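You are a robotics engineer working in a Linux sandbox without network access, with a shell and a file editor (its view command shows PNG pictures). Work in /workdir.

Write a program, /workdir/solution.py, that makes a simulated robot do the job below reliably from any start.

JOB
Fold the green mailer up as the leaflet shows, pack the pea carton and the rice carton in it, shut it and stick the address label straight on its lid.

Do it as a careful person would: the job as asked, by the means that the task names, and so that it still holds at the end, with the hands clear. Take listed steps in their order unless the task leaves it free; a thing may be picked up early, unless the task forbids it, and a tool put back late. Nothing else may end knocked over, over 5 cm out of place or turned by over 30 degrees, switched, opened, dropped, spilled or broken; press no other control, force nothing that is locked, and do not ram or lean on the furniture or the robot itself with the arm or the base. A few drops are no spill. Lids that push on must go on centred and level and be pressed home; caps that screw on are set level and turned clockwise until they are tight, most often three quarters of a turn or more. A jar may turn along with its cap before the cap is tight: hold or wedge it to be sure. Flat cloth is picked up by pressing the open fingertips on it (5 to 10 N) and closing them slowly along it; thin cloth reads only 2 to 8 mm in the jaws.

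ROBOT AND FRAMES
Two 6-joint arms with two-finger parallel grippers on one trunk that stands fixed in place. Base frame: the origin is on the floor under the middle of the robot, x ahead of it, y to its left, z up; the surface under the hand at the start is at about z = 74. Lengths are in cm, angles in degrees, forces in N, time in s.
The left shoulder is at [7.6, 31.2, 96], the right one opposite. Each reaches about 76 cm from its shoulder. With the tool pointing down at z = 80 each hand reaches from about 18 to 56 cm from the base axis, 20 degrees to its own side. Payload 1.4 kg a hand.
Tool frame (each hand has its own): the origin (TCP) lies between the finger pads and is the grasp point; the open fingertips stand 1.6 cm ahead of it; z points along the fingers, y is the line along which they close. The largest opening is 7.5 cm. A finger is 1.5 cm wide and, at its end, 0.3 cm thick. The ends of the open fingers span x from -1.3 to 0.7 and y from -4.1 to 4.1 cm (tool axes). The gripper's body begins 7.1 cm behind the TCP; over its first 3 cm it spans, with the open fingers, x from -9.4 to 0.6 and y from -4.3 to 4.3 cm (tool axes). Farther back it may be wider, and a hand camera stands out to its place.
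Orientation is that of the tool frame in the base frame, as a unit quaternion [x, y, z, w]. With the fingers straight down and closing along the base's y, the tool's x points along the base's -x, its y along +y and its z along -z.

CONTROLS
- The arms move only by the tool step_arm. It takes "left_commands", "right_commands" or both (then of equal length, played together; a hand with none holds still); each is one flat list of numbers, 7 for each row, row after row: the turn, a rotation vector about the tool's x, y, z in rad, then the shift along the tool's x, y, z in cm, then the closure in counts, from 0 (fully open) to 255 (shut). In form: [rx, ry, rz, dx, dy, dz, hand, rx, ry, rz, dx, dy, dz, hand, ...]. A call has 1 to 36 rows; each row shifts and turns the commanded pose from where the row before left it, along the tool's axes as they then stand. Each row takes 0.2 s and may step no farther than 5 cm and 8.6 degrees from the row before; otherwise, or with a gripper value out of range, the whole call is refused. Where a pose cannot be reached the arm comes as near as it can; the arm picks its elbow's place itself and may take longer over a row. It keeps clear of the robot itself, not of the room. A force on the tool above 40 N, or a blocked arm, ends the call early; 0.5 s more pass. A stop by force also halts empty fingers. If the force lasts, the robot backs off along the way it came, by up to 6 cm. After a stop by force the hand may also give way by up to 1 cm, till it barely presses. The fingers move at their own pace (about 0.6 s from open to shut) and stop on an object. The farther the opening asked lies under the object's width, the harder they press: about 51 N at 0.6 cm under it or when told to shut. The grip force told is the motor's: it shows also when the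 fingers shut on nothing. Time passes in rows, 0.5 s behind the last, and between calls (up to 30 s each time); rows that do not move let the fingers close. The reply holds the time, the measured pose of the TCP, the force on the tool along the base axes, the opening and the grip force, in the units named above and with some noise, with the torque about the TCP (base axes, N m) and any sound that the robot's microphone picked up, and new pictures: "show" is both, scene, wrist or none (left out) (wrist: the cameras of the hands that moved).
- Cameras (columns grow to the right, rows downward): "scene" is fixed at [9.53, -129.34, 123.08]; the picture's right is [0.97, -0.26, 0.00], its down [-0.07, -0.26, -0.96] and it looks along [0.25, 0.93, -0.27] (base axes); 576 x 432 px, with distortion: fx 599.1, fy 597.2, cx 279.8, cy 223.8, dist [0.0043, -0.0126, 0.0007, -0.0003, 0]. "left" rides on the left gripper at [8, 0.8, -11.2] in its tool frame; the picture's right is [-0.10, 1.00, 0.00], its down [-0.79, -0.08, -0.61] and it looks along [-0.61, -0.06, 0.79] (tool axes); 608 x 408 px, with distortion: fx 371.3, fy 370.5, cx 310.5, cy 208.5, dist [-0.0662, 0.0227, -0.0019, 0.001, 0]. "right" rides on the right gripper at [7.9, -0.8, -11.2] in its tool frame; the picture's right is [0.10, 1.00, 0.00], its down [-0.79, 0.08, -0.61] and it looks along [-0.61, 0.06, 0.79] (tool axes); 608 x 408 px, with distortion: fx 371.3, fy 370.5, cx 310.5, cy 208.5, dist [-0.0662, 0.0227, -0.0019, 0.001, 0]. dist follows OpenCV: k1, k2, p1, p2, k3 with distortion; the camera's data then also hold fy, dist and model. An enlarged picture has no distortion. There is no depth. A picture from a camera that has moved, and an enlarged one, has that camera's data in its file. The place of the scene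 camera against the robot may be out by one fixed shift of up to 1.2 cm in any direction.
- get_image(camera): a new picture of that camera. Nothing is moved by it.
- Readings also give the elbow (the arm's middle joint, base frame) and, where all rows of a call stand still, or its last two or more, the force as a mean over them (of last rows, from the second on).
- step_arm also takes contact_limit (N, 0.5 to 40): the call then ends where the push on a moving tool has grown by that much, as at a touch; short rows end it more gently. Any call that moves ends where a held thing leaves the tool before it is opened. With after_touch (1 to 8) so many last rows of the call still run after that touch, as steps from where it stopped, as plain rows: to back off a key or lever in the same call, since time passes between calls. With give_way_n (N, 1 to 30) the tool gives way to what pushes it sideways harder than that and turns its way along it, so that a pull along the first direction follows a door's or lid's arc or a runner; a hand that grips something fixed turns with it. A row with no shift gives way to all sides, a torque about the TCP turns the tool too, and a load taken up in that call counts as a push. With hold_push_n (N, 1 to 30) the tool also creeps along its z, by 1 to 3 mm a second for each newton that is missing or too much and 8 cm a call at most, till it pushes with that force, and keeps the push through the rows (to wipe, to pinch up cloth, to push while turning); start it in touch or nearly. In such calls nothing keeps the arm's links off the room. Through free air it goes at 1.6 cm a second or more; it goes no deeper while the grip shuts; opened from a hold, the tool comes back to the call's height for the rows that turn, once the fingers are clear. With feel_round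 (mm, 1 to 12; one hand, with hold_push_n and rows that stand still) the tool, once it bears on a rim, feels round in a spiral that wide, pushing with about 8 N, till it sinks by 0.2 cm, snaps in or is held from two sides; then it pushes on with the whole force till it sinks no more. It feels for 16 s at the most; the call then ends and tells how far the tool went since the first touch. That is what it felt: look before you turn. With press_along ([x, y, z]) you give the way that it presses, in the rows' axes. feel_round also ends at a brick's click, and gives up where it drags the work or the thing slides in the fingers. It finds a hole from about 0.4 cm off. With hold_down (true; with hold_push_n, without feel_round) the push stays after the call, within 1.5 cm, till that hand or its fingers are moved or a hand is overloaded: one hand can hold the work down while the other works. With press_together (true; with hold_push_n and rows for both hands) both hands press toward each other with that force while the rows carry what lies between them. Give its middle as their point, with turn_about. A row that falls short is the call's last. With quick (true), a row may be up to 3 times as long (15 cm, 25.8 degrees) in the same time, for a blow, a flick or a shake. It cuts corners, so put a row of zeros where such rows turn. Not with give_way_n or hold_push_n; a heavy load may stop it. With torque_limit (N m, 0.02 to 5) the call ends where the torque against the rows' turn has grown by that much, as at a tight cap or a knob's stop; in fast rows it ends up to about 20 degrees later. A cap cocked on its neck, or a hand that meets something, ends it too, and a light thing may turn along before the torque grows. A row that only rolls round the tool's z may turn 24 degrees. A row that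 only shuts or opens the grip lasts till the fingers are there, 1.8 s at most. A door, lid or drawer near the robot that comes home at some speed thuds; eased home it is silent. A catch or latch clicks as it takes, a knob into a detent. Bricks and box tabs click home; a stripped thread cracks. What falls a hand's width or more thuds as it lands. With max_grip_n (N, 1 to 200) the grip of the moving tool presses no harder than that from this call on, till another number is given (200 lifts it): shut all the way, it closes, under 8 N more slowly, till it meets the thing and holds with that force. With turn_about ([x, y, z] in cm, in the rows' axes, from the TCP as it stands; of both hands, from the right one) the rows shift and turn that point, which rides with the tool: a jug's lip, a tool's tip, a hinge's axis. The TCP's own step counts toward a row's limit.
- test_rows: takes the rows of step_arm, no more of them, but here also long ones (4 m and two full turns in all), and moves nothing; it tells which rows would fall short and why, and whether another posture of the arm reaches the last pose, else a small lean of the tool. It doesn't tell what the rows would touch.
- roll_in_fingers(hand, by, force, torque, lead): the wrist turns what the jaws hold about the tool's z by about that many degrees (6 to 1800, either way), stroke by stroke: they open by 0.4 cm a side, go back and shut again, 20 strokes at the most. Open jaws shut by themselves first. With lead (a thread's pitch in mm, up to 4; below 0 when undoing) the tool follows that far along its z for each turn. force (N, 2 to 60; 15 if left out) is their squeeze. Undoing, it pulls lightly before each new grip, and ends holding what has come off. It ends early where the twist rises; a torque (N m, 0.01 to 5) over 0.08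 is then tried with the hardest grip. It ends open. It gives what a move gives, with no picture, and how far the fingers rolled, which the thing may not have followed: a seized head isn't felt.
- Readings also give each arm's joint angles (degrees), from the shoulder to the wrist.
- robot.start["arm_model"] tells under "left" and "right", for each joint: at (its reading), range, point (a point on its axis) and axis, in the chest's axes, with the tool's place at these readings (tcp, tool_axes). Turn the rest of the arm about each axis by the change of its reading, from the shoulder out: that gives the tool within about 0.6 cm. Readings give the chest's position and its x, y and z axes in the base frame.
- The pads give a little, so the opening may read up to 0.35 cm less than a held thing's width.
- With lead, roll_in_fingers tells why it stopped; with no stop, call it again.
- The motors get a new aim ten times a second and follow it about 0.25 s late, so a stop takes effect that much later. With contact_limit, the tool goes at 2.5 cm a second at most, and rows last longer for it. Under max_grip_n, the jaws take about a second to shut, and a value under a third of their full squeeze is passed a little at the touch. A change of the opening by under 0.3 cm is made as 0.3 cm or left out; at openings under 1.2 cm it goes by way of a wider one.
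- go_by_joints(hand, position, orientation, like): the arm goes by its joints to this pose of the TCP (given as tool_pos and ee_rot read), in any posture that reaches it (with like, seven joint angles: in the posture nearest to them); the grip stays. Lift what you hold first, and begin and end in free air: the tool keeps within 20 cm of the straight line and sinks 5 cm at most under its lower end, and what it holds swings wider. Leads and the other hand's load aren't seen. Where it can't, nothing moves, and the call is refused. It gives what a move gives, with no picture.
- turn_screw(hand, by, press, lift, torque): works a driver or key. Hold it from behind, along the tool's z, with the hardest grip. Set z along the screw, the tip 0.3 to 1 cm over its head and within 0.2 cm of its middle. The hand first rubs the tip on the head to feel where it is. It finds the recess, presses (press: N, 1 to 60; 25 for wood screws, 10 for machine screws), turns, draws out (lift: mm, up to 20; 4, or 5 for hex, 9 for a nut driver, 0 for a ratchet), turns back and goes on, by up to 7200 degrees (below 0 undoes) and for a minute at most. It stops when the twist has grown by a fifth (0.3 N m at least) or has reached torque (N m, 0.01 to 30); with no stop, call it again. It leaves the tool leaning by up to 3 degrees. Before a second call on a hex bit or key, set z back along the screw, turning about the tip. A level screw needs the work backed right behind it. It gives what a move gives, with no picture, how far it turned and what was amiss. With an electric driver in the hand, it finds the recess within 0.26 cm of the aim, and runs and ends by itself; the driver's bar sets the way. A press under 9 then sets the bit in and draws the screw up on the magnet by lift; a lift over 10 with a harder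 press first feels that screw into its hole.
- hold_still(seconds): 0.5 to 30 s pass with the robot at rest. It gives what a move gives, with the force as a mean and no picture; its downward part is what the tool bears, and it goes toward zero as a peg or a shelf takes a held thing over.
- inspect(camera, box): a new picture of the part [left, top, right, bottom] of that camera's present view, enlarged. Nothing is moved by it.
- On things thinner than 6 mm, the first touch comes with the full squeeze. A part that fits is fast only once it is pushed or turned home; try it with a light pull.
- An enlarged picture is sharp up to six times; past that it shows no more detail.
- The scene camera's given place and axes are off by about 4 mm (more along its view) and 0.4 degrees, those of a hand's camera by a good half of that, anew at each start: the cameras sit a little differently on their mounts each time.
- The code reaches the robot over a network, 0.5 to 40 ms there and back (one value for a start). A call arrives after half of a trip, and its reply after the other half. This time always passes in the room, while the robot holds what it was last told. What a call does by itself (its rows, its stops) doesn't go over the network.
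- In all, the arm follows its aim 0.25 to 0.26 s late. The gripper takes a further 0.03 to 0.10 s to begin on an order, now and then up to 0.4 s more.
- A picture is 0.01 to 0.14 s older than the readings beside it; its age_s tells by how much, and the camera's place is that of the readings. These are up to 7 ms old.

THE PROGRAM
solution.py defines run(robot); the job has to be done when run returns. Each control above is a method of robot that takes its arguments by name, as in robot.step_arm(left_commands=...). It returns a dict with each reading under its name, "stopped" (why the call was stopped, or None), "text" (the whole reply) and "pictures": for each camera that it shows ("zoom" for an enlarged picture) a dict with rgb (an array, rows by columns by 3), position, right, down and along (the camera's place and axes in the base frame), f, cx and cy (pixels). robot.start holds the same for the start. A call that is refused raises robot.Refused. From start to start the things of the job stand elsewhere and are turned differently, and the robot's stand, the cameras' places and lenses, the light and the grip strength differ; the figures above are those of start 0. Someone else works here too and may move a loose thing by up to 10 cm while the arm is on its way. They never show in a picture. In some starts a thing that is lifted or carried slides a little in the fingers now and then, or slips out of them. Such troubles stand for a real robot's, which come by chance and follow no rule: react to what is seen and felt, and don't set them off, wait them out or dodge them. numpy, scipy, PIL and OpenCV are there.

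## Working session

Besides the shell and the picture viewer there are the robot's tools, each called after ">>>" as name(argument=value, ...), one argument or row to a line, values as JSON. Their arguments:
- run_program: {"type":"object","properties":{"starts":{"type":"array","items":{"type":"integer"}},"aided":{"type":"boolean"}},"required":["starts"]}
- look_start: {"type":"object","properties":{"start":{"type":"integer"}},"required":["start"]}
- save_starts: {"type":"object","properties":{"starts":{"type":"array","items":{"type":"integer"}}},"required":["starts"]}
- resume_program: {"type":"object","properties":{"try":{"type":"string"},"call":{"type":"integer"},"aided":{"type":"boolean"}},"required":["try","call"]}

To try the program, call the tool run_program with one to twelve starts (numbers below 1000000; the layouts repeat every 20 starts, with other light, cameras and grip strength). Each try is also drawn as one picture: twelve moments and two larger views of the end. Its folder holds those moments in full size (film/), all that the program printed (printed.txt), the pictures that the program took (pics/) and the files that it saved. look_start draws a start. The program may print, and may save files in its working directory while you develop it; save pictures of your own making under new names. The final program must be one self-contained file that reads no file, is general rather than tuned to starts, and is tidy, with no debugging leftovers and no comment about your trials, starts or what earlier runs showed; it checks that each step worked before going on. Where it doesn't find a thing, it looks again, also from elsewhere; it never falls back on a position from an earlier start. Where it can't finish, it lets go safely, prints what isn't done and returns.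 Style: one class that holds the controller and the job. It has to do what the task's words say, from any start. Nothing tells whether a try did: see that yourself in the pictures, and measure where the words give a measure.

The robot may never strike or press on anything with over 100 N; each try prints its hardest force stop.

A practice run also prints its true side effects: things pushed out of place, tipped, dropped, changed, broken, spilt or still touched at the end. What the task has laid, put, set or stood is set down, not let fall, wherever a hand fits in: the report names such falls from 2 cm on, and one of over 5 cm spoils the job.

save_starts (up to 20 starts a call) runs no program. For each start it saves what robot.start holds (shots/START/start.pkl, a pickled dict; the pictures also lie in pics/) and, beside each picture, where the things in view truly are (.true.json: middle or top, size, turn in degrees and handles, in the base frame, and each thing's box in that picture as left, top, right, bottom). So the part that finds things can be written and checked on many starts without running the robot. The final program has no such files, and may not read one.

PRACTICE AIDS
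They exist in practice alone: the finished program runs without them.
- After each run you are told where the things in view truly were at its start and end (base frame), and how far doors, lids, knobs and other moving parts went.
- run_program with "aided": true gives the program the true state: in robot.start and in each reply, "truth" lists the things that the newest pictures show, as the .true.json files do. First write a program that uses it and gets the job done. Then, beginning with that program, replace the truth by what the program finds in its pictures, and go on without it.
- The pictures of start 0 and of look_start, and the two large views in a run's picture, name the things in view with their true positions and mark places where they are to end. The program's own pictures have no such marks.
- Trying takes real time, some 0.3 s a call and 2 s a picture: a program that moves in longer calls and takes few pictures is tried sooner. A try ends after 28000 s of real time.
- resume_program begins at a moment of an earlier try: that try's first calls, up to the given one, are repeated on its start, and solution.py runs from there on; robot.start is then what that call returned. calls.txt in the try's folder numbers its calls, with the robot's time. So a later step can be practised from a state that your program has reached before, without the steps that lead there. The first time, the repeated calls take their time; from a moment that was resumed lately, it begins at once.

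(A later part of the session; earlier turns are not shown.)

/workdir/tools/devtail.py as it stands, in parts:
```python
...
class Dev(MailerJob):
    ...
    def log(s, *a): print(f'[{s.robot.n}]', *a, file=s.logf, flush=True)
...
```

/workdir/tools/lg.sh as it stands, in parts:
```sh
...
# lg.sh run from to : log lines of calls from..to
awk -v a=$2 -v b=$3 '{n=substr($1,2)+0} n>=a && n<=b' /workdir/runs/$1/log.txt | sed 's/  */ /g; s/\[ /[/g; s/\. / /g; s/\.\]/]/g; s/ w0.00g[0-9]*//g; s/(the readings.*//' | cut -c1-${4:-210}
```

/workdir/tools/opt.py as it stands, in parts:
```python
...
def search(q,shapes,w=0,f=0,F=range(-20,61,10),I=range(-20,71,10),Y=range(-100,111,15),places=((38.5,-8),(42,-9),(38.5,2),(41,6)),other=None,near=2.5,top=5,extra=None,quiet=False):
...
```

>>> run_program(
  starts=[102,105,108,109,112,114,101,119],
  aided=true,
)

```text
start 102: the program ran to its end; ended at 888 s after 417 calls; force stops 3, the hardest at 40 N; side effects: none; picture: runs/094_start102/film.png
truly, at the start (base frame, cm): green mailer middle [48.4, -8.8, 74.1], turned -129.0 degrees; pea carton middle [51.5, 21.0, 76.3], turned -82.0 degrees; green mailer inside top [48.7, -9.1, 74.3], turned -129.0 degrees; rice carton middle [62.4, 22.0, 76.3], turned -89.0 degrees; address label middle [46.7, -54.3, 82.4], turned -76.0 degrees; green mailer right front ear middle [33.6, -13.2, 74.1], turned to -0.0 degrees (shut 90.0, open 0.0); green mailer right wall top middle [38.2, -21.2, 74.1], turned to 0.0 degrees (shut 90.0, open 0.0); green mailer right inner wall middle [36.4, -23.5, 74.1], turned to 0.0 degrees (shut 90.0, open 0.0); green mailer right outer wall middle [40.1, -18.9, 74.1], turned to 0.0 degrees (shut 90.0, open 0.0);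 green mailer front wall middle [41.6, -3.3, 74.1], turned to 0.0 degrees (shut 90.0, open 0.0); green mailer right back ear middle [47.0, -24.2, 74.1], turned to 0.0 degrees (shut 90.0, open 0.0); green mailer back wall middle [55.2, -14.4, 74.1], turned to -0.0 degrees (shut 90.0, open 0.0); green mailer right lid wing middle [55.0, -28.6, 74.1], turned to 0.0 degrees (shut 90.0, open 0.0); green mailer left front ear middle [49.7, 6.5, 74.1], turned to -0.0 degrees (shut 90.0, open 0.0); green mailer left outer wall middle [56.6, 1.2, 74.1], turned to 0.0 degrees (shut 90.0, open 0.0); green mailer lid middle [61.9, -19.9, 74.1], turned to 0.0 degrees (shut 90.0, open 0.0)
truly, at the end (base frame, cm): green mailer middle [55.1, -10.1, 74.1], turned -49.0 degrees; pea carton middle [57.7, -12.6, 75.7], turned 39.0 degrees; green mailer inside top [55.4, -9.8, 74.3], turned -49.0 degrees; rice carton middle [52.8, -6.8, 75.7], turned 41.0 degrees; address label middle [46.7, -54.3, 82.4], turned -76.0 degrees; green mailer tuck flap middle [51.1, -13.5, 88.2], turned to -2.3 degrees (shut 90.0, open 0.0); green mailer left lid wing middle [49.0, -3.3, 81.7], turned to 92.4 degrees (shut 90.0, open 0.0); green mailer left wall top middle [48.5, -2.5, 79.5], turned to 75.5 degrees (shut 90.0, open 0.0); green mailer left outer wall middle [48.3, -2.3, 76.8], turned to 89.7 degrees (shut 90.0, open 0.0); green mailer left inner wall middle [48.7, -2.8, 77.0], turned to 103.5 degrees (shut 90.0, open 0.0); green mailer front wall middle [50.4, -14.1, 76.8], turned to 90.3 degrees (shut 90.0, open 0.0); green mailer right lid wing middle [61.0, -17.0, 81.7], turned to 94.0 degrees (shut 90.0, open 0.0); green mailer right front ear middle [59.1, -19.9, 76.7], turned to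 89.5 degrees (shut 90.0, open 0.0); green mailer lid middle [56.0, -9.3, 83.1], turned to 51.1 degrees (shut 90.0, open 0.0); green mailer right wall top middle [61.6, -17.7, 79.4], turned to 91.3 degrees (shut 90.0, open 0.0); green mailer right outer wall middle [61.9, -17.9, 76.8], turned to 89.5 degrees (shut 90.0, open 0.0)
truly, parts that move: green mailer right front ear turns from 90 (shut) to 0 (open) degrees: -0 at the start, -72.9 to 149.5 on the way, 89.5 at the end; green mailer right wall top turns from 90 (shut) to 0 (open) degrees: 0 at the start, -0.3 to 99.4 on the way, 91.3 at the end; green mailer right inner wall turns from 90 (shut) to 0 (open) degrees: 0 at the start, -4.4 to 108.4 on the way, 87.9 at the end; green mailer right outer wall turns from 90 (shut) to 0 (open) degrees: 0 at the start, -0.1 to 90.5 on the way, 89.5 at the end; green mailer front wall turns from 90 (shut) to 0 (open) degrees: 0 at the start, 0 to 159.1 on the way, 90.3 at the end; green mailer right back ear turns from 90 (shut) to 0 (open) degrees: 0 at the start, -57.2 to 143.1 on the way, 89.5 at the end; green mailer back wall turns from 90 (shut) to 0 (open) degrees: -0 at the start, -0 to 155.5 on the way, 91.4 at the end; green mailer right lid wing turns from 90 (shut) to 0 (open) degrees: 0 at the start, -0.6 to 162.7 on the way, 94 at the end
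FAILED place_blank 0 57
FAILED shut_lid 0 360
FAILED shut_lid 1 387
FAILED shut_lid 2 415
Not finished: the lid is not shut (the step failed each time); the steps after that are not done.

start 105: the program ran to its end; ended at 960 s after 428 calls; force stops 0; side effects: none; picture: runs/094_start105/film.png
truly, at the start (base frame, cm): green mailer middle [43.8, 0.2, 74.1], turned -121.0 degrees; pea carton middle [38.6, 35.6, 76.3], turned -95.0 degrees; green mailer inside top [44.2, 0.0, 74.3], turned -121.0 degrees; rice carton middle [49.5, 34.0, 76.3], turned -102.0 degrees; address label middle [40.7, -31.2, 82.4], turned -94.0 degrees; green mailer left front ear middle [43.0, 15.6, 74.1], turned to -0.0 degrees (shut 90.0, open 0.0); green mailer front wall middle [36.3, 4.8, 74.1], turned to 0.0 degrees (shut 90.0, open 0.0); label feeder middle [44.3, -31.5, 78.6], turned -94.0 degrees; green mailer left outer wall middle [50.6, 11.3, 74.1], turned to 0.0 degrees (shut 90.0, open 0.0); green mailer left wall top middle [52.1, 13.9, 74.1], turned to 0.0 degrees (shut 90.0, open 0.0); green mailer left inner wall middle [53.6, 16.4, 74.1], turned to 0.0 degrees (shut 90.0, open 0.0); parcel goods board middle [44.1, 34.8, 75.9], turned -98.0 degrees; parcel label board middle [49.2, -31.8, 75.9], turned -94.0 degrees; green mailer right front ear middle [29.8, -6.2, 74.1], turned to -0.0 degrees (shut 90.0, open 0.0); green mailer left back ear middle [57.8, 6.6, 74.1], turned to 0.0 degrees (shut 90.0, open 0.0); green mailer right inner wall middle [34.0, -16.0, 74.1], turned to 0.0 degrees (shut 90.0, open 0.0)
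truly, at the end (base frame, cm): address label middle [42.3, 1.7, 79.4], turned -95.0 degrees; green mailer left wall top middle [41.7, 15.1, 79.5], turned to 89.8 degrees (shut 90.0, open 0.0); green mailer right wall top middle [41.3, -5.0, 79.6], turned to 73.5 degrees (shut 90.0, open 0.0); green mailer left outer wall middle [41.7, 15.4, 76.8], turned to 89.5 degrees (shut 90.0, open 0.0); green mailer left lid wing middle [41.6, 14.2, 77.3], turned to 90.7 degrees (shut 90.0, open 0.0); green mailer left inner wall middle [41.7, 14.7, 76.8], turned to 89.4 degrees (shut 90.0, open 0.0); green mailer right outer wall middle [41.3, -5.3, 76.8], turned to 89.7 degrees (shut 90.0, open 0.0); green mailer right inner wall middle [41.3, -4.6, 77.0], turned to 105.4 degrees (shut 90.0, open 0.0); green mailer right lid wing middle [41.2, -4.1, 77.3], turned to 90.9 degrees (shut 90.0, open 0.0); parcel goods board middle [44.1, 34.8, 75.9], turned -98.0 degrees; green mailer lid middle [41.5, 5.0, 79.2], turned to 91.1 degrees (shut 90.0, open 0.0); label feeder middle [44.3, -31.5, 78.6], turned -93.0 degrees; green mailer front wall middle [35.3, 5.2, 76.8], turned to 89.4 degrees (shut 90.0, open 0.0); green mailer tuck flap middle [35.6, 5.2, 76.7], turned to 88.4 degrees (shut 90.0, open 0.0); green mailer back wall middle [47.6, 4.9, 76.8], turned to 91.1 degrees (shut 90.0, open 0.0); parcel label board middle [49.2, -31.8, 75.9], turned -94.0 degrees
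truly, parts that move: green mailer left front ear turns from 90 (shut) to 0 (open) degrees: -0 at the start, -70.8 to 148.2 on the way, 89.5 at the end; green mailer front wall turns from 90 (shut) to 0 (open) degrees: 0 at the start, 0 to 158.4 on the way, 89.4 at the end; green mailer left outer wall turns from 90 (shut) to 0 (open) degrees: 0 at the start, 0 to 90.5 on the way, 89.5 at the end; green mailer left wall top turns from 90 (shut) to 0 (open) degrees: 0 at the start, -0.2 to 94.9 on the way, 89.8 at the end; green mailer left inner wall turns from 90 (shut) to 0 (open) degrees: 0 at the start, -0.4 to 106.3 on the way, 89.4 at the end; green mailer right front ear turns from 90 (shut) to 0 (open) degrees: -0 at the start, -70.8 to 151 on the way, 89.6 at the end; green mailer left back ear turns from 90 (shut) to 0 (open) degrees: 0 at the start, -28.6 to 147.7 on the way, 89.5 at the end; green mailer right inner wall turns from 90 (shut) to 0 (open) degrees: 0 at the start, -0.1 to 130.1 on the way, 105.4 at the end
FAILED fold_side l 0 185
FAILED fold_side l 1 207
FAILED pack r 0 295
FAILED shut_lid 0 384

start 108: the program ran to its end; ended at 646 s after 268 calls; force stops 0; side effects: none; picture: runs/094_start108/film.png
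truly, at the start (base frame, cm): green mailer middle [37.6, 8.3, 74.1], turned -75.0 degrees; pea carton middle [43.3, 40.2, 76.3], turned 82.0 degrees; green mailer inside top [38.0, 8.4, 74.3], turned -75.0 degrees; rice carton middle [32.5, 42.3, 76.3], turned 75.0 degrees; address label middle [29.2, -31.1, 82.4], turned -91.0 degrees; label feeder middle [32.9, -31.2, 78.6], turned -91.0 degrees; parcel label board middle [37.8, -31.3, 75.9], turned -91.0 degrees; green mailer left wall top middle [33.5, 23.8, 74.1], turned to 0.0 degrees (shut 90.0, open 0.0); green mailer left inner wall middle [32.8, 26.6, 74.1], turned to 0.0 degrees (shut 90.0, open 0.0); green mailer left outer wall middle [34.3, 20.9, 74.1], turned to 0.0 degrees (shut 90.0, open 0.0); green mailer left front ear middle [26.0, 18.4, 74.1], turned to -0.0 degrees (shut 90.0, open 0.0); green mailer left back ear middle [42.8, 22.8, 74.1], turned to 0.0 degrees (shut 90.0, open 0.0); parcel goods board middle [37.9, 41.3, 75.9], turned 79.0 degrees; green mailer front wall middle [29.1, 6.1, 74.1], turned to 0.0 degrees (shut 90.0, open 0.0); green mailer back wall middle [46.1, 10.6, 74.1], turned to -0.0 degrees (shut 90.0, open 0.0); green mailer left lid wing middle [51.8, 23.6, 74.1], turned to 0.0 degrees (shut 90.0, open 0.0)
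truly, at the end (base frame, cm): green mailer middle [40.4, 1.0, 74.1], turned -88.0 degrees; pea carton middle [43.3, 40.2, 76.3], turned 82.0 degrees; green mailer inside top [40.8, 1.0, 74.3], turned -88.0 degrees; rice carton middle [32.5, 42.3, 76.3], turned 75.0 degrees; address label middle [29.2, -31.1, 82.4], turned -91.0 degrees; green mailer right lid wing middle [47.0, -9.9, 85.6], turned to -5.8 degrees (shut 90.0, open 0.0); green mailer left lid wing middle [46.2, 12.3, 85.6], turned to -1.9 degrees (shut 90.0, open 0.0); green mailer right inner wall middle [40.7, -10.1, 79.9], turned to 71.2 degrees (shut 90.0, open 0.0); green mailer right wall top middle [40.8, -12.6, 78.7], turned to 35.7 degrees (shut 90.0, open 0.0); green mailer left wall top middle [40.1, 11.0, 79.5], turned to 75.5 degrees (shut 90.0, open 0.0); green mailer right outer wall middle [40.7, -10.9, 76.3], turned to 52.2 degrees (shut 90.0, open 0.0); green mailer right front ear middle [37.3, -9.1, 76.6], turned to 89.2 degrees (shut 90.0, open 0.0); green mailer left outer wall middle [40.1, 11.4, 76.8], turned to 89.7 degrees (shut 90.0, open 0.0); green mailer left front ear middle [36.8, 10.9, 76.6], turned to 89.6 degrees (shut 90.0, open 0.0); green mailer left inner wall middle [40.1, 10.7, 77.0], turned to 103.5 degrees (shut 90.0, open 0.0); green mailer right back ear middle [44.1, -8.9, 76.7], turned to 88.6 degrees (shut 90.0, open 0.0)
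truly, parts that move: green mailer left wall top turns from 90 (shut) to 0 (open) degrees: 0 at the start, -0.3 to 80.4 on the way, 75.5 at the end; green mailer left inner wall turns from 90 (shut) to 0 (open) degrees: 0 at the start, -0.1 to 110.7 on the way, 103.5 at the end; green mailer left outer wall turns from 90 (shut) to 0 (open) degrees: 0 at the start, 0 to 90.5 on the way, 89.7 at the end; green mailer left front ear turns from 90 (shut) to 0 (open) degrees: -0 at the start, -70 to 148.7 on the way, 89.6 at the end; green mailer left back ear turns from 90 (shut) to 0 (open) degrees: 0 at the start, -33.1 to 147.3 on the way, 89.6 at the end; green mailer front wall turns from 90 (shut) to 0 (open) degrees: 0 at the start, 0 to 158.2 on the way, 91.4 at the end; green mailer back wall turns from 90 (shut) to 0 (open) degrees: -0 at the start, -0 to 156.1 on the way, 90.5 at the end; green mailer left lid wing turns from 90 (shut) to 0 (open) degrees: 0 at the start, -13.7 to 42 on the way, -1.9 at the end
FAILED fold_side r 0 224
FAILED fold_side r 1 245
FAILED fold_side r 2 266
Not finished: the right side is not locked (the step failed each time); the steps after that are not done.

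start 109: the program ran to its end; ended at 793 s after 353 calls; force stops 1, the hardest at 40 N; side effects: goods board was pushed out of place; picture: runs/094_start109/film.png
truly, at the start (base frame, cm): green mailer middle [36.7, -9.1, 74.1], turned -88.0 degrees; pea carton middle [38.0, 37.3, 76.3], turned 162.0 degrees; green mailer inside top [37.1, -9.1, 74.3], turned -88.0 degrees; rice carton middle [34.1, 27.0, 76.3], turned 155.0 degrees; address label middle [34.0, -52.8, 82.4], turned -65.0 degrees; green mailer left inner wall middle [36.0, 9.8, 74.1], turned to 0.0 degrees (shut 90.0, open 0.0); green mailer left wall top middle [36.1, 6.9, 74.1], turned to 0.0 degrees (shut 90.0, open 0.0); green mailer left front ear middle [27.6, 3.3, 74.1], turned to -0.0 degrees (shut 90.0, open 0.0); green mailer left outer wall middle [36.2, 3.9, 74.1], turned to 0.0 degrees (shut 90.0, open 0.0); green mailer left back ear middle [44.9, 3.9, 74.1], turned to 0.0 degrees (shut 90.0, open 0.0); parcel goods board middle [36.1, 32.2, 75.9], turned 159.0 degrees; green mailer front wall middle [27.9, -9.4, 74.1], turned to 0.0 degrees (shut 90.0, open 0.0); green mailer right front ear middle [28.4, -22.1, 74.1], turned to -0.0 degrees (shut 90.0, open 0.0); green mailer right outer wall middle [37.1, -22.1, 74.1], turned to 0.0 degrees (shut 90.0, open 0.0); green mailer right wall top middle [37.2, -25.1, 74.1], turned to 0.0 degrees (shut 90.0, open 0.0); green mailer right inner wall middle [37.3, -28.0, 74.1], turned to 0.0 degrees (shut 90.0, open 0.0)
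truly, at the end (base frame, cm): green mailer middle [33.7, -14.1, 74.1], turned -81.0 degrees; address label middle [34.3, -15.9, 79.4], turned -81.0 degrees; green mailer right wall top middle [35.3, -24.0, 79.5], turned to 87.4 degrees (shut 90.0, open 0.0); green mailer left wall top middle [32.1, -4.3, 79.5], turned to 74.0 degrees (shut 90.0, open 0.0); green mailer right outer wall middle [35.3, -24.4, 76.8], turned to 89.5 degrees (shut 90.0, open 0.0); green mailer right lid wing middle [35.1, -23.3, 77.3], turned to 89.0 degrees (shut 90.0, open 0.0); green mailer right inner wall middle [35.2, -23.7, 76.9], turned to 91.8 degrees (shut 90.0, open 0.0); green mailer left outer wall middle [32.1, -3.9, 76.8], turned to 89.7 degrees (shut 90.0, open 0.0); green mailer left inner wall middle [32.2, -4.6, 77.0], turned to 104.9 degrees (shut 90.0, open 0.0); green mailer left lid wing middle [32.2, -5.1, 77.3], turned to 90.5 degrees (shut 90.0, open 0.0); green mailer lid middle [33.8, -14.1, 79.2], turned to 91.3 degrees (shut 90.0, open 0.0); green mailer front wall middle [27.6, -15.1, 76.8], turned to 89.4 degrees (shut 90.0, open 0.0); green mailer tuck flap middle [27.9, -15.1, 76.7], turned to 88.2 degrees (shut 90.0, open 0.0); label feeder middle [37.3, -51.3, 78.6], turned -65.0 degrees; green mailer back wall middle [39.7, -13.2, 76.8], turned to 90.9 degrees (shut 90.0, open 0.0); parcel goods board middle [34.9, 25.6, 75.9], turned 167.0 degrees
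truly, parts that move: green mailer left inner wall turns from 90 (shut) to 0 (open) degrees: 0 at the start, 0 to 128.4 on the way, 104.9 at the end; green mailer left wall top turns from 90 (shut) to 0 (open) degrees: 0 at the start, -0.2 to 80.1 on the way, 74 at the end; green mailer left front ear turns from 90 (shut) to 0 (open) degrees: -0 at the start, -70.2 to 140.2 on the way, 89.6 at the end; green mailer left outer wall turns from 90 (shut) to 0 (open) degrees: 0 at the start, 0 to 90.7 on the way, 89.7 at the end; green mailer left back ear turns from 90 (shut) to 0 (open) degrees: 0 at the start, -33.2 to 148.4 on the way, 89.6 at the end; green mailer front wall turns from 90 (shut) to 0 (open) degrees: 0 at the start, 0 to 158.2 on the way, 89.4 at the end; green mailer right front ear turns from 90 (shut) to 0 (open) degrees: -0 at the start, -70.2 to 149.7 on the way, 89.5 at the end; green mailer right outer wall turns from 90 (shut) to 0 (open) degrees: 0 at the start, 0 to 90.5 on the way, 89.5 at the end
FAILED shut_lid 0 309

start 112: the program ran to its end; ended at 789 s after 365 calls; force stops 0; side effects: none; picture: runs/094_start112/film.png
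truly, at the start (base frame, cm): green mailer middle [47.8, -8.0, 74.1], turned -114.0 degrees; pea carton middle [52.0, 28.8, 76.3], turned -85.0 degrees; green mailer inside top [48.2, -8.2, 74.3], turned -114.0 degrees; rice carton middle [63.0, 29.1, 76.3], turned -92.0 degrees; address label middle [48.2, -39.6, 82.4], turned -85.0 degrees; green mailer right front ear middle [34.8, -16.1, 74.1], turned to -0.0 degrees (shut 90.0, open 0.0); green mailer right outer wall middle [42.6, -19.9, 74.1], turned to 0.0 degrees (shut 90.0, open 0.0); green mailer right wall top middle [41.4, -22.6, 74.1], turned to 0.0 degrees (shut 90.0, open 0.0); green mailer right inner wall middle [40.2, -25.3, 74.1], turned to 0.0 degrees (shut 90.0, open 0.0); green mailer front wall middle [39.8, -4.4, 74.1], turned to 0.0 degrees (shut 90.0, open 0.0); green mailer right back ear middle [50.6, -23.1, 74.1], turned to 0.0 degrees (shut 90.0, open 0.0); green mailer back wall middle [55.9, -11.6, 74.1], turned to -0.0 degrees (shut 90.0, open 0.0); green mailer left front ear middle [45.0, 7.1, 74.1], turned to -0.0 degrees (shut 90.0, open 0.0); label feeder middle [51.9, -39.3, 78.6], turned -85.0 degrees; green mailer left outer wall middle [53.1, 3.9, 74.1], turned to 0.0 degrees (shut 90.0, open 0.0); green mailer right lid wing middle [59.5, -25.3, 74.1], turned to 0.0 degrees (shut 90.0, open 0.0)
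truly, at the end (base frame, cm): green mailer middle [42.9, -4.1, 74.1], turned -89.0 degrees; address label middle [43.9, -6.4, 79.5], turned -90.0 degrees; green mailer left wall top middle [42.8, 5.9, 79.5], turned to 87.7 degrees (shut 90.0, open 0.0); green mailer right wall top middle [43.0, -14.2, 79.5], turned to 88.9 degrees (shut 90.0, open 0.0); green mailer left outer wall middle [42.8, 6.2, 76.8], turned to 89.5 degrees (shut 90.0, open 0.0); green mailer left lid wing middle [42.7, 5.0, 77.3], turned to 92.5 degrees (shut 90.0, open 0.0); green mailer left inner wall middle [42.8, 5.5, 76.9], turned to 91.6 degrees (shut 90.0, open 0.0); green mailer right outer wall middle [43.0, -14.5, 76.8], turned to 89.5 degrees (shut 90.0, open 0.0); green mailer right lid wing middle [42.9, -13.3, 77.3], turned to 91.8 degrees (shut 90.0, open 0.0); green mailer right inner wall middle [43.0, -13.8, 76.9], turned to 90.3 degrees (shut 90.0, open 0.0); green mailer lid middle [42.9, -4.1, 79.2], turned to 91.0 degrees (shut 90.0, open 0.0); green mailer front wall middle [36.7, -4.2, 76.8], turned to 89.3 degrees (shut 90.0, open 0.0); green mailer tuck flap middle [37.0, -4.2, 76.7], turned to 88.5 degrees (shut 90.0, open 0.0); label feeder middle [51.9, -39.3, 78.6], turned -85.0 degrees; green mailer back wall middle [49.0, -4.1, 76.8], turned to 91.2 degrees (shut 90.0, open 0.0); parcel goods board middle [57.5, 29.0, 75.9], turned -88.0 degrees
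truly, parts that move: green mailer right front ear turns from 90 (shut) to 0 (open) degrees: -0 at the start, -70.8 to 149.9 on the way, 89.5 at the end; green mailer right outer wall turns from 90 (shut) to 0 (open) degrees: 0 at the start, 0 to 90.5 on the way, 89.5 at the end; green mailer right wall top turns from 90 (shut) to 0 (open) degrees: 0 at the start, -0.3 to 99.5 on the way, 88.9 at the end; green mailer right inner wall turns from 90 (shut) to 0 (open) degrees: 0 at the start, -3.4 to 111.3 on the way, 90.3 at the end; green mailer front wall turns from 90 (shut) to 0 (open) degrees: 0 at the start, 0 to 158.4 on the way, 89.3 at the end; green mailer right back ear turns from 90 (shut) to 0 (open) degrees: 0 at the start, -29.9 to 146.4 on the way, 89.5 at the end; green mailer back wall turns from 90 (shut) to 0 (open) degrees: -0 at the start, -0 to 148.5 on the way, 91.2 at the end; green mailer left front ear turns from 90 (shut) to 0 (open) degrees: -0 at the start, -70.8 to 150.2 on the way, 89.5 at the end
FAILED place_blank 0 52

start 114: the program ran to its end; ended at 823 s after 389 calls; force stops 1, the hardest at 40 N; side effects: none; picture: runs/094_start114/film.png
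truly, at the start (base frame, cm): green mailer middle [36.1, 15.1, 74.1], turned -122.0 degrees; pea carton middle [40.0, 56.7, 76.3], turned 157.0 degrees; green mailer inside top [36.4, 14.9, 74.3], turned -122.0 degrees; rice carton middle [35.1, 46.8, 76.3], turned 150.0 degrees; address label middle [31.7, -35.3, 82.4], turned -71.0 degrees; label feeder middle [35.2, -34.1, 78.6], turned -71.0 degrees; parcel label board middle [39.8, -32.5, 75.9], turned -71.0 degrees; green mailer left front ear middle [35.4, 30.5, 74.1], turned to -0.0 degrees (shut 90.0, open 0.0); green mailer front wall middle [28.6, 19.8, 74.1], turned to 0.0 degrees (shut 90.0, open 0.0); green mailer left outer wall middle [42.9, 26.2, 74.1], turned to 0.0 degrees (shut 90.0, open 0.0); green mailer left wall top middle [44.5, 28.7, 74.1], turned to 0.0 degrees (shut 90.0, open 0.0); green mailer left inner wall middle [46.1, 31.2, 74.1], turned to 0.0 degrees (shut 90.0, open 0.0); green mailer right front ear middle [22.0, 9.0, 74.1], turned to -0.0 degrees (shut 90.0, open 0.0); parcel goods board middle [37.5, 51.7, 75.9], turned 154.0 degrees; green mailer left back ear middle [50.1, 21.3, 74.1], turned to 0.0 degrees (shut 90.0, open 0.0); green mailer right outer wall middle [29.2, 4.1, 74.1], turned to 0.0 degrees (shut 90.0, open 0.0)
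truly, at the end (base frame, cm): green mailer middle [40.7, 3.2, 74.1], turned -86.0 degrees; pea carton middle [41.5, 0.0, 75.7], turned -176.0 degrees; green mailer inside top [41.1, 3.2, 74.3], turned -86.0 degrees; rice carton middle [40.1, 7.2, 75.7], turned -176.0 degrees; address label middle [31.7, -35.3, 82.4], turned -71.0 degrees; green mailer right lid wing middle [45.6, -5.7, 85.7], turned to 89.7 degrees (shut 90.0, open 0.0); green mailer left lid wing middle [44.3, 12.6, 85.7], turned to 91.5 degrees (shut 90.0, open 0.0); green mailer right wall top middle [41.4, -6.8, 79.4], turned to 91.3 degrees (shut 90.0, open 0.0); green mailer left wall top middle [39.9, 13.2, 79.5], turned to 89.2 degrees (shut 90.0, open 0.0); green mailer right outer wall middle [41.4, -7.2, 76.8], turned to 89.5 degrees (shut 90.0, open 0.0); green mailer right front ear middle [38.0, -7.1, 76.7], turned to 89.5 degrees (shut 90.0, open 0.0); green mailer left front ear middle [36.5, 12.9, 76.7], turned to 89.5 degrees (shut 90.0, open 0.0); green mailer left outer wall middle [39.9, 13.5, 76.8], turned to 89.5 degrees (shut 90.0, open 0.0); green mailer right inner wall middle [41.4, -6.5, 76.8], turned to 88.0 degrees (shut 90.0, open 0.0); green mailer left inner wall middle [39.9, 12.8, 76.9], turned to 90.0 degrees (shut 90.0, open 0.0); green mailer tuck flap middle [45.2, 3.5, 92.8], turned to 55.1 degrees (shut 90.0, open 0.0)
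truly, parts that move: green mailer left front ear turns from 90 (shut) to 0 (open) degrees: -0 at the start, -67.5 to 148.5 on the way, 89.5 at the end; green mailer front wall turns from 90 (shut) to 0 (open) degrees: 0 at the start, 0 to 157.4 on the way, 90.3 at the end; green mailer left outer wall turns from 90 (shut) to 0 (open) degrees: 0 at the start, 0 to 90.5 on the way, 89.5 at the end; green mailer left wall top turns from 90 (shut) to 0 (open) degrees: 0 at the start, -0.3 to 94 on the way, 89.2 at the end; green mailer left inner wall turns from 90 (shut) to 0 (open) degrees: 0 at the start, -0.4 to 113 on the way, 90 at the end; green mailer right front ear turns from 90 (shut) to 0 (open) degrees: -0 at the start, -67.5 to 145.7 on the way, 89.5 at the end; green mailer left back ear turns from 90 (shut) to 0 (open) degrees: 0 at the start, -39.2 to 148 on the way, 89.5 at the end; green mailer right outer wall turns from 90 (shut) to 0 (open) degrees: 0 at the start, 0 to 90.5 on the way, 89.5 at the end
FAILED fold_side r 0 210
FAILED fold_side r 1 231
Not finished: the tuck flap is not folded (the mailer is not to be seen); the steps after that are not done.

start 101: the program ran to its end; ended at 566 s after 230 calls; force stops 0; side effects: none; picture: runs/094_start101/film.png
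truly, at the start (base frame, cm): green mailer middle [41.4, -4.9, 74.1], turned -72.0 degrees; pea carton middle [39.9, 32.5, 76.3], turned -87.0 degrees; green mailer inside top [41.7, -4.8, 74.3], turned -72.0 degrees; rice carton middle [50.9, 32.5, 76.3], turned -94.0 degrees; address label middle [38.3, -44.3, 82.4], turned -71.0 degrees; green mailer front wall middle [33.0, -7.5, 74.1], turned to 0.0 degrees (shut 90.0, open 0.0); green mailer right front ear middle [36.9, -19.6, 74.1], turned to -0.0 degrees (shut 90.0, open 0.0); green mailer right outer wall middle [45.3, -17.3, 74.1], turned to 0.0 degrees (shut 90.0, open 0.0); green mailer right wall top middle [46.2, -20.1, 74.1], turned to 0.0 degrees (shut 90.0, open 0.0); green mailer right inner wall middle [47.1, -22.9, 74.1], turned to 0.0 degrees (shut 90.0, open 0.0); green mailer left front ear middle [29.3, 4.6, 74.1], turned to -0.0 degrees (shut 90.0, open 0.0); green mailer right back ear middle [53.5, -14.4, 74.1], turned to 0.0 degrees (shut 90.0, open 0.0); green mailer back wall middle [49.8, -2.2, 74.1], turned to -0.0 degrees (shut 90.0, open 0.0); green mailer left outer wall middle [37.4, 7.5, 74.1], turned to 0.0 degrees (shut 90.0, open 0.0); parcel goods board middle [45.4, 32.5, 75.9], turned -90.0 degrees; green mailer left wall top middle [36.5, 10.4, 74.1], turned to 0.0 degrees (shut 90.0, open 0.0)
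truly, at the end (base frame, cm): green mailer middle [42.5, 0.5, 74.1], turned -91.0 degrees; pea carton middle [39.9, 32.5, 76.3], turned -87.0 degrees; green mailer inside top [42.9, 0.4, 74.3], turned -91.0 degrees; rice carton middle [50.9, 32.5, 76.3], turned -94.0 degrees; address label middle [38.3, -44.3, 82.4], turned -71.0 degrees; green mailer right lid wing middle [48.9, -10.8, 85.6], turned to -0.0 degrees (shut 90.0, open 0.0); green mailer left lid wing middle [49.4, 11.5, 85.6], turned to -2.9 degrees (shut 90.0, open 0.0); green mailer left inner wall middle [42.7, 11.5, 79.8], turned to 72.2 degrees (shut 90.0, open 0.0); green mailer left wall top middle [42.7, 14.0, 78.7], turned to 37.7 degrees (shut 90.0, open 0.0); green mailer left outer wall middle [42.7, 12.4, 76.3], turned to 52.2 degrees (shut 90.0, open 0.0); green mailer left front ear middle [39.3, 10.6, 76.6], turned to 88.3 degrees (shut 90.0, open 0.0); green mailer right front ear middle [38.9, -9.7, 76.6], turned to 85.9 degrees (shut 90.0, open 0.0); green mailer right inner wall middle [42.2, -18.5, 74.3], turned to 0.1 degrees (shut 90.0, open 0.0); green mailer right wall top middle [42.2, -15.5, 74.2], turned to 0.2 degrees (shut 90.0, open 0.0); green mailer left back ear middle [46.2, 10.4, 76.8], turned to 88.9 degrees (shut 90.0, open 0.0); green mailer right back ear middle [45.9, -9.8, 76.8], turned to 85.0 degrees (shut 90.0, open 0.0)
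truly, parts that move: green mailer front wall turns from 90 (shut) to 0 (open) degrees: 0 at the start, 0 to 158 on the way, 91.6 at the end; green mailer right front ear turns from 90 (shut) to 0 (open) degrees: -0 at the start, -69.5 to 147.6 on the way, 85.9 at the end; green mailer right outer wall turns from 90 (shut) to 0 (open) degrees: 0 at the start, 0 to 0.6 on the way, 0.4 at the end; green mailer right wall top turns from 90 (shut) to 0 (open) degrees: 0 at the start, -0.3 to 0.2 on the way, 0.2 at the end; green mailer right inner wall turns from 90 (shut) to 0 (open) degrees: 0 at the start, 0 to 0.3 on the way, 0.1 at the end; green mailer left front ear turns from 90 (shut) to 0 (open) degrees: -0 at the start, -69.5 to 148.3 on the way, 88.3 at the end; green mailer right back ear turns from 90 (shut) to 0 (open) degrees: 0 at the start, -47.3 to 146.1 on the way, 85 at the end; green mailer back wall turns from 90 (shut) to 0 (open) degrees: -0 at the start, -0 to 152.7 on the way, 87.4 at the end
FAILED fold_side l 0 184
FAILED fold_side l 1 206
FAILED fold_side l 2 228
Not finished: the left side is not locked (the step failed each time); the steps after that are not done.

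start 119: the program ran to its end; ended at 548 s after 223 calls; force stops 0; side effects: none; picture: runs/094_start119/film.png
truly, at the start (base frame, cm): green mailer middle [38.3, 8.2, 74.1], turned -87.0 degrees; pea carton middle [39.3, 53.1, 76.3], turned -167.0 degrees; green mailer inside top [38.7, 8.2, 74.3], turned -87.0 degrees; rice carton middle [41.1, 42.3, 76.3], turned -175.0 degrees; address label middle [36.8, -31.3, 82.4], turned -93.0 degrees; label feeder middle [40.5, -31.5, 78.6], turned -93.0 degrees; parcel label board middle [45.4, -31.7, 75.9], turned -93.0 degrees; green mailer left front ear middle [28.9, 20.3, 74.1], turned to -0.0 degrees (shut 90.0, open 0.0); green mailer left inner wall middle [37.2, 27.0, 74.1], turned to 0.0 degrees (shut 90.0, open 0.0); green mailer left wall top middle [37.4, 24.1, 74.1], turned to 0.0 degrees (shut 90.0, open 0.0); green mailer left outer wall middle [37.5, 21.1, 74.1], turned to 0.0 degrees (shut 90.0, open 0.0); green mailer left back ear middle [46.2, 21.3, 74.1], turned to 0.0 degrees (shut 90.0, open 0.0); parcel goods board middle [40.2, 47.7, 75.9], turned -171.0 degrees; green mailer front wall middle [29.5, 7.6, 74.1], turned to 0.0 degrees (shut 90.0, open 0.0); green mailer right inner wall middle [39.4, -10.7, 74.1], turned to 0.0 degrees (shut 90.0, open 0.0); green mailer right wall top middle [39.2, -7.8, 74.1], turned to 0.0 degrees (shut 90.0, open 0.0)
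truly, at the end (base frame, cm): green mailer middle [41.3, 3.5, 74.1], turned -92.0 degrees; pea carton middle [39.3, 53.1, 76.3], turned -167.0 degrees; green mailer inside top [41.7, 3.5, 74.3], turned -92.0 degrees; rice carton middle [41.1, 42.3, 76.3], turned -175.0 degrees; address label middle [36.8, -31.3, 82.4], turned -93.0 degrees; green mailer right lid wing middle [47.4, -7.8, 85.6], turned to 0.1 degrees (shut 90.0, open 0.0); green mailer left lid wing middle [48.1, 14.5, 85.6], turned to -2.2 degrees (shut 90.0, open 0.0); green mailer left inner wall middle [41.6, 14.7, 80.0], turned to 72.4 degrees (shut 90.0, open 0.0); green mailer left wall top middle [41.6, 17.1, 78.7], turned to 33.6 degrees (shut 90.0, open 0.0); green mailer right front ear middle [37.6, -6.3, 76.6], turned to 90.3 degrees (shut 90.0, open 0.0); green mailer left outer wall middle [41.6, 15.5, 76.3], turned to 52.2 degrees (shut 90.0, open 0.0); green mailer left front ear middle [38.2, 13.7, 76.6], turned to 89.0 degrees (shut 90.0, open 0.0); green mailer right inner wall middle [40.7, -15.4, 74.3], turned to 0.2 degrees (shut 90.0, open 0.0); green mailer right wall top middle [40.8, -12.4, 74.2], turned to 0.4 degrees (shut 90.0, open 0.0); green mailer right back ear middle [44.5, -6.7, 76.8], turned to 87.1 degrees (shut 90.0, open 0.0); green mailer tuck flap middle [47.9, 3.4, 93.7], turned to -0.0 degrees (shut 90.0, open 0.0)
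truly, parts that move: green mailer left front ear turns from 90 (shut) to 0 (open) degrees: -0 at the start, -70.3 to 150.3 on the way, 89 at the end; green mailer left inner wall turns from 90 (shut) to 0 (open) degrees: 0 at the start, -0.2 to 129.8 on the way, 72.4 at the end; green mailer left wall top turns from 90 (shut) to 0 (open) degrees: 0 at the start, -0.4 to 59.9 on the way, 33.6 at the end; green mailer left outer wall turns from 90 (shut) to 0 (open) degrees: 0 at the start, 0 to 90.7 on the way, 52.2 at the end; green mailer left back ear turns from 90 (shut) to 0 (open) degrees: 0 at the start, -41.9 to 149.3 on the way, 88.4 at the end; green mailer front wall turns from 90 (shut) to 0 (open) degrees: 0 at the start, 0 to 158.2 on the way, 91.7 at the end; green mailer right inner wall turns from 90 (shut) to 0 (open) degrees: 0 at the start, 0 to 0.3 on the way, 0.2 at the end; green mailer right wall top turns from 90 (shut) to 0 (open) degrees: 0 at the start, -0.2 to 0.4 on the way, 0.4 at the end
FAILED fold_side l 0 177
FAILED fold_side l 1 199
FAILED fold_side l 2 221
Not finished: the left side is not locked (the step failed each time); the steps after that are not done.
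```

```bash
cd /workdir; cat > tools/side.py <<'E'
import re,glob,sys
for f in sorted(glob.glob(f'/workdir/runs/{sys.argv[1]}_start*/log.txt')):
    st={};line=None
    for l in open(f).read().splitlines():
        for k,v in re.findall(r'(\w+)=(-?[\d.]+)',l.split('>>')[1]) if '>>' in l else (): st[k]=float(v)
        m=re.search(r'STEP \d+ fold_side (\w) (\d)',l)
        if m: h=m.group(1); line=f[14:26]+' '+h+m.group(2)
        m=re.search(r'(roll_side|lock_side|slide_box) [LR]\[\s*(\S+)\s+(\S+)\s+(\S+?)\s*\].*? w(\S+)g',l)
        if m and line and (m.group(1)!='slide_box'): line+=f" {m.group(1)[0]}({st.get(h+'t',0):.0f},{st.get(h+'i',0):.0f} z{m.group(4)} w{float(m.group(5)):.1f}{'*'*('click' in l)})"
        if line and re.search('DONE|FAILED',l): print(line,'OK' if 'DONE' in l else 'FAIL',f"bw{st.get('bw'):.0f} fw{st.get('fw'):.0f}"); line=None
E
python3 tools/side.py 094
```

```text
094_start101 l0 r(68,74 z3.3 w3.1) r(68,116 z3.4 w0.8) l(64,116 z3.4 w1.5) l(52,100 z3.6 w2.5) l(67,113 z3.4 w1.6) l(52,102 z3.5 w2.5) l(66,114 z3.5 w1.8) l(51,101 z3.5 w2.5) FAIL bw90 fw90
094_start101 l1 r(50,97 z2.8 w3.1) r(58,121 z3. w0.8) l(64,115 z3.5 w1.5) l(52,104 z3.5 w2.5) l(66,114 z3.6 w1.6) l(51,102 z3.6 w2.5) l(66,114 z3.4 w1.8) l(51,103 z3.6 w2.3) FAIL bw90 fw90
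094_start101 l2 r(49,95 z2.9 w3.2) r(58,121 z3.2 w0.8) l(65,114 z3.5 w1.5) l(51,103 z3.6 w2.3) l(66,114 z3.4 w1.7) l(50,102 z3.6 w2.5) l(66,114 z3.4 w1.8) l(50,102 z3.6 w2.5) FAIL bw90 fw90
094_start102 l0 r(68,71 z3.8 w3.0) r(63,117 z3.8 w0.9) l(80,100 z4.2 w1.4*) l(80,100 z3.5 w2.6) OK bw88 fw90
094_start102 r0 r(99,38 z3.2 w3.0) r(76,92 z3.7 w1.3) l(94,86 z3.3 w1.5*) l(94,86 z3.7 w2.5) OK bw88 fw90
094_start105 l0 r(95,39 z3.6 w3.1) r(75,94 z3.8 w1.2) l(94,87 z3.8 w1.5*) l(90,87 z3.6 w2.5) FAIL bw88 fw88
094_start105 l1 r(90,91 z2.6 w3.2) r(90,91 z3.4 w0.9) l(94,86 z3.5 w1.5) l(94,86 z3.7 w2.6) l(94,86 z3.7 w1.6) l(94,86 z3.7 w2.5) l(94,86 z3.8 w1.7) l(94,86 z3.7 w2.5) FAIL bw88 fw88
094_start105 l2 r(89,90 z2.7 w3.1) r(89,90 z3.4 w0.9) l(94,86 z3.6 w1.5) l(94,86 z3.7 w2.5) l(94,86 z3.7 w1.6) l(90,86 z3.7 w2.5) l(94,86 z3.7 w1.7) l(94,86 z3.8 w2.5) OK bw88 fw88
094_start105 r0 r(21,117 z3.6 w3.1) r(40,130 z3.7 w1.1) l(80,100 z3.7 w1.5*) l(74,105 z3.6 w2.5) OK bw88 fw88
094_start108 l0 r(69,73 z3.4 w3.1) r(69,110 z3.5 w0.8) l(80,100 z3.4 w1.6*) l(76,100 z3.6 w2.5) OK bw87 fw90
094_start108 r0 r(22,119 z3.4 w3.1) r(47,127 z3.4 w0.9) l(61,118 z3.5 w1.5) l(45,107 z3.5 w2.5) l(60,119 z3.4 w1.7) l(45,108 z3.5 w2.5) l(60,120 z3.6 w1.8) l(45,108 z3.5 w2.4) FAIL bw87 fw90
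094_start108 r1 r(44,103 z2.8 w3.0) r(56,123 z2.8 w0.8) l(62,117 z3.5 w1.5) l(47,108 z3.4 w2.5) l(62,118 z3.5 w1.8) l(47,109 z3.3 w2.4) l(61,119 z3.4 w1.8) l(47,109 z3.3 w2.4) FAIL bw87 fw90
094_start108 r2 r(45,101 z2.7 w3.1) r(56,123 z2.9 w0.8) l(64,116 z3.5 w1.6) l(48,108 z3.4 w2.5) l(64,116 z3.5 w1.8) l(49,109 z3.3 w2.4) l(64,116 z3.7 w1.8) l(48,107 z3.4 w2.3) FAIL bw87 fw90
094_start109 l0 r(12,125 z3.6 w3.1) r(45,125 z3.7 w1.0) l(80,100 z4.2 w1.4*) l(75,100 z3.5 w2.5) OK bw87 fw88
094_start109 r0 r(99,38 z3.3 w3.0) r(74,95 z3.6 w1.2) l(94,86 z3.4 w1.5*) l(88,92 z3.6 w2.5) OK bw87 fw88
094_start112 l0 r(85,58 z3.3 w3.1) r(69,111 z3.5 w0.8) l(92,88 z3.4 w1.5*) l(92,88 z3.5 w2.5) OK bw89 fw90
094_start112 r0 r(99,38 z3.3 w3.0) r(69,111 z3.6 w0.9) l(92,88 z3.3 w1.5*) l(92,88 z3.5 w2.5) OK bw89 fw90
094_start114 l0 r(69,69 z3.2 w3.2) r(69,112 z3.5 w0.9) l(94,87 z3.3 w1.5*) l(90,87 z3.6 w2.5) OK bw89 fw90
094_start114 r0 r(100,33 z3.9 w3.1) r(78,89 z4.1 w1.3) l(94,87 z4. w1.5*) l(94,87 z3.7 w2.5) FAIL bw89 fw90
094_start114 r1 r(89,91 z2.8 w3.1) r(89,91 z3.5 w0.9) l(94,86 z3.8 w1.6) l(89,86 z3.7 w2.5) l(94,86 z3.8 w1.7) l(94,86 z3.7 w2.5) l(94,86 z3.7 w1.8) l(94,86 z3.7 w2.5) FAIL bw89 fw90
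094_start114 r2 r(89,86 z2.6 w3.2) r(89,93 z3.5 w0.9) l(94,86 z3.7 w1.6) l(89,86 z3.6 w2.6) l(94,86 z3.8 w1.7) l(94,86 z3.7 w2.5) l(94,86 z3.7 w1.8) l(94,86 z3.6 w2.5) OK bw89 fw90
094_start119 l0 r(25,113 z3.6 w3.1) r(41,130 z3.6 w1.1) l(60,120 z3.5 w1.5) l(43,108 z3.8 w2.5) l(59,120 z3.5 w1.7) l(43,108 z3.9 w2.5) l(59,120 z3.4 w1.8) l(44,107 z3.8 w2.5) FAIL bw89 fw89
094_start119 l1 r(43,103 z2.8 w3.0) r(55,124 z3.1 w0.8) l(60,120 z3.6 w1.6) l(44,107 z3.8 w2.5) l(59,120 z3.4 w1.7) l(44,108 z3.9 w2.3) l(59,120 z3.5 w1.8) l(44,107 z3.8 w2.5) FAIL bw89 fw89
094_start119 l2 r(43,101 z3. w3.1) r(55,124 z3.3 w0.8) l(60,120 z3.7 w1.5) l(44,107 z3.8 w2.5) l(59,120 z3.6 w1.7) l(44,107 z3.7 w2.5) l(60,120 z3.5 w1.8) l(44,107 z3.8 w2.5) FAIL bw89 fw89
```

```bash
cd /workdir; for r in 101 109 119 108; do echo $r; grep -E "roll_side|slide_box|lock_side" runs/094_start$r/log.txt | sed 's/  */ /g; s/\[ /[/g; s/\. / /g; s/\.\]/]/g; s/ w0.00g[0-9]*//g; s/(the readings.*//' | cut -c1-170 | sed -n "$([ $r = 108 ] && echo 1,12p || echo 1,6p)"; done
```

```text
101
[167] roll_side L[-0.8 -10.3 3.3] d[0.2 0.4 0.3] F[-4 -5 6] w3.14g2 a1 
[168] roll_side L[-0.7 -10.1 3.4] d[0.3 -0.1 -0.3] F[3 1 -4] w0.85g28 a1 >> li=116
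[169] slide_box R[-2.7 -17.1 14.9] d[-0.2 -0.1 -0.1] F[4 2 1] a1 >> lt=64
[170] slide_box L[-1.1 -9.7 3.5] d[-0.1 0.3 -0.2] F[3 2 -2] w0.85g28 a1 R[-2.8 -17 14.7] d[-0.3 -0 -0.3] F[-3 0 -1] a2 >> x=41.8 yaw=-1
[171] lock_side L[-0.8 -9.1 3.4] d[0.2 1.8 -0.3] F[-3 -4 9] w1.50g52 a7 >> x=42.4 y=-1.3
[172] lock_side L[-1.1 -9.8 3.6] d[-0.1 0.2 -0.1] F[3 3 -1] w2.53g1 a1 >> x=41.7 y=0.4 lt=52 li=100
109
[159] roll_side L[-0.4 -9.7 3.6] d[0.6 1 0.6] F[-4 -6 5] w3.13g2 a2 >> li=125 lt=12 lfe=90 lw=90
[160] roll_side L[-0.2 -9.5 3.7] d[0.8 0.5 -0 ] F[5 4 -3] w0.96g46 a2 >> lt=45
[161] slide_box R[-2.8 -17.3 15 ] d[-0.3 -0.3 0 ] F[2 1 -3] a2 >> x=40.0 y=-9.1 lt=55
[162] slide_box L[-1 -10 3.8] d[0 -0 0.1] F[-2 -2 1] w0.82g38 a0 R[-2.7 -17.2 15 ] d[-0.2 -0.2 -0 ] F[-4 2 -1] a2 >> x=39.4 yaw=0
[163] lock_side L[-0.3 -9 4.2] d[0.7 1.9 0.5] F[-3 -5 10] w1.42g59 a8 heard: click, click >> x=40.5 y=-10.7 li=100 lt=80
[164] lock_side L[-1.1 -9.9 3.5] d[-0.1 0.1 -0.2] F[4 5 -2] w2.50g0 a0 >> x=39.5 y=-9.6 yaw=-2 lt=75
119
[162] roll_side L[-0.5 -10.2 3.6] d[0.5 0.5 0.6] F[-3 -6 4] w3.14g2 a1 >> li=113 lt=25 lw=90
[163] roll_side L[-0.4 -9.9 3.6] d[0.6 0.1 -0.1] F[5 3 -6] w1.06g41 a2 >> li=130 lt=41
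[164] slide_box R[-2.7 -16.8 15.2] d[-0.2 0.2 0.2] F[2 1 -1] a0 >> x=40.3 y=2.7 li=124 lt=54
[165] slide_box L[-1.2 -10 3.7] d[-0.2 -0 0 ] F[1 1 0] w0.80g49 a0 R[-2.6 -16.8 15.2] d[-0.1 0.2 0.2] F[4 0 0] a0 >> x=39.9 y=3.2 yaw=0
[166] lock_side L[-0.6 -9.6 3.5] d[0.4 1.3 -0.2] F[-3 -3 10] w1.54g50 a6 >> x=40.9 y=2.4 li=120 lt=60
[167] lock_side L[-1 -10.1 3.8] d[-0 -0.1 0.1] F[4 2 -1] w2.46g1 a0 >> x=40.1 y=3.8 yaw=-2 li=108 lt=43
108
[177] roll_side L[-0.4 -10.2 3.4] d[0.6 0.5 0.4] F[-2 -6 4] w3.12g2 a2 >> lt=69 li=73 lw=90
[178] roll_side L[-0.3 -10 3.5] d[0.7 -0 -0.2] F[4 4 1] w0.84g52 a1 >> li=110
[179] slide_box R[-2.3 -16.8 15.1] d[0.2 0.2 0.1] F[3 1 0] a0 >> y=2.0
[180] slide_box L[-0.9 -9.9 3.6] d[0.1 0.1 -0.1] F[3 3 -2] w0.84g52 a1 R[-2.4 -16.9 14.9] d[0.1 0.1 -0.1] F[2 0 -1] a0 >> x=39.3 y=3.1 yaw=0
[181] lock_side L[-0.4 -9.4 3.4] d[0.6 1.5 -0.3] F[-2 -2 9] w1.56g53 a7 heard: click, click >> x=40.4 y=2.2 lt=80 li=100
[182] lock_side L[-0.9 -10.1 3.6] d[0.1 -0.1 -0.1] F[3 2 -2] w2.47g0 a0 >> x=39.7 y=3.9 lt=76
[209] roll_side R[-0.3 -10.4 3.4] d[0.7 0.3 0.4] F[-3 -7 5] w3.08g2 a2 >> rw=90 rt=22 ri=119
[210] roll_side R[-0.2 -10 3.4] d[0.8 0 -0.3] F[4 2 -4] w0.95g34 a2 >> rt=47 ri=127
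[211] slide_box L[-2.4 -17.1 15.1] d[0.1 -0.1 0.1] F[1 1 -3] a0 >> yaw=-2 rt=56 ri=123
[212] slide_box L[-2.2 -17.1 15.3] d[0.3 -0.1 0.3] F[0 -1 -1] a1 R[-1.1 -10 3.5] d[-0.1 0 -0.2] F[1 4 -1] w0.80g48 a1 >> x=38.6 y=1.3 yaw=0
[213] lock_side R[-0.3 -9.3 3.5] d[0.7 1.6 -0.2] F[-3 -3 9] w1.48g52 a7 >> x=40.0 y=2.4 rt=61 ri=118
[214] lock_side R[-1 -9.9 3.5] d[-0 0.1 -0.2] F[2 4 -2] w2.51g1 a0 >> x=38.9 y=0.7 rt=45 ri=107
```

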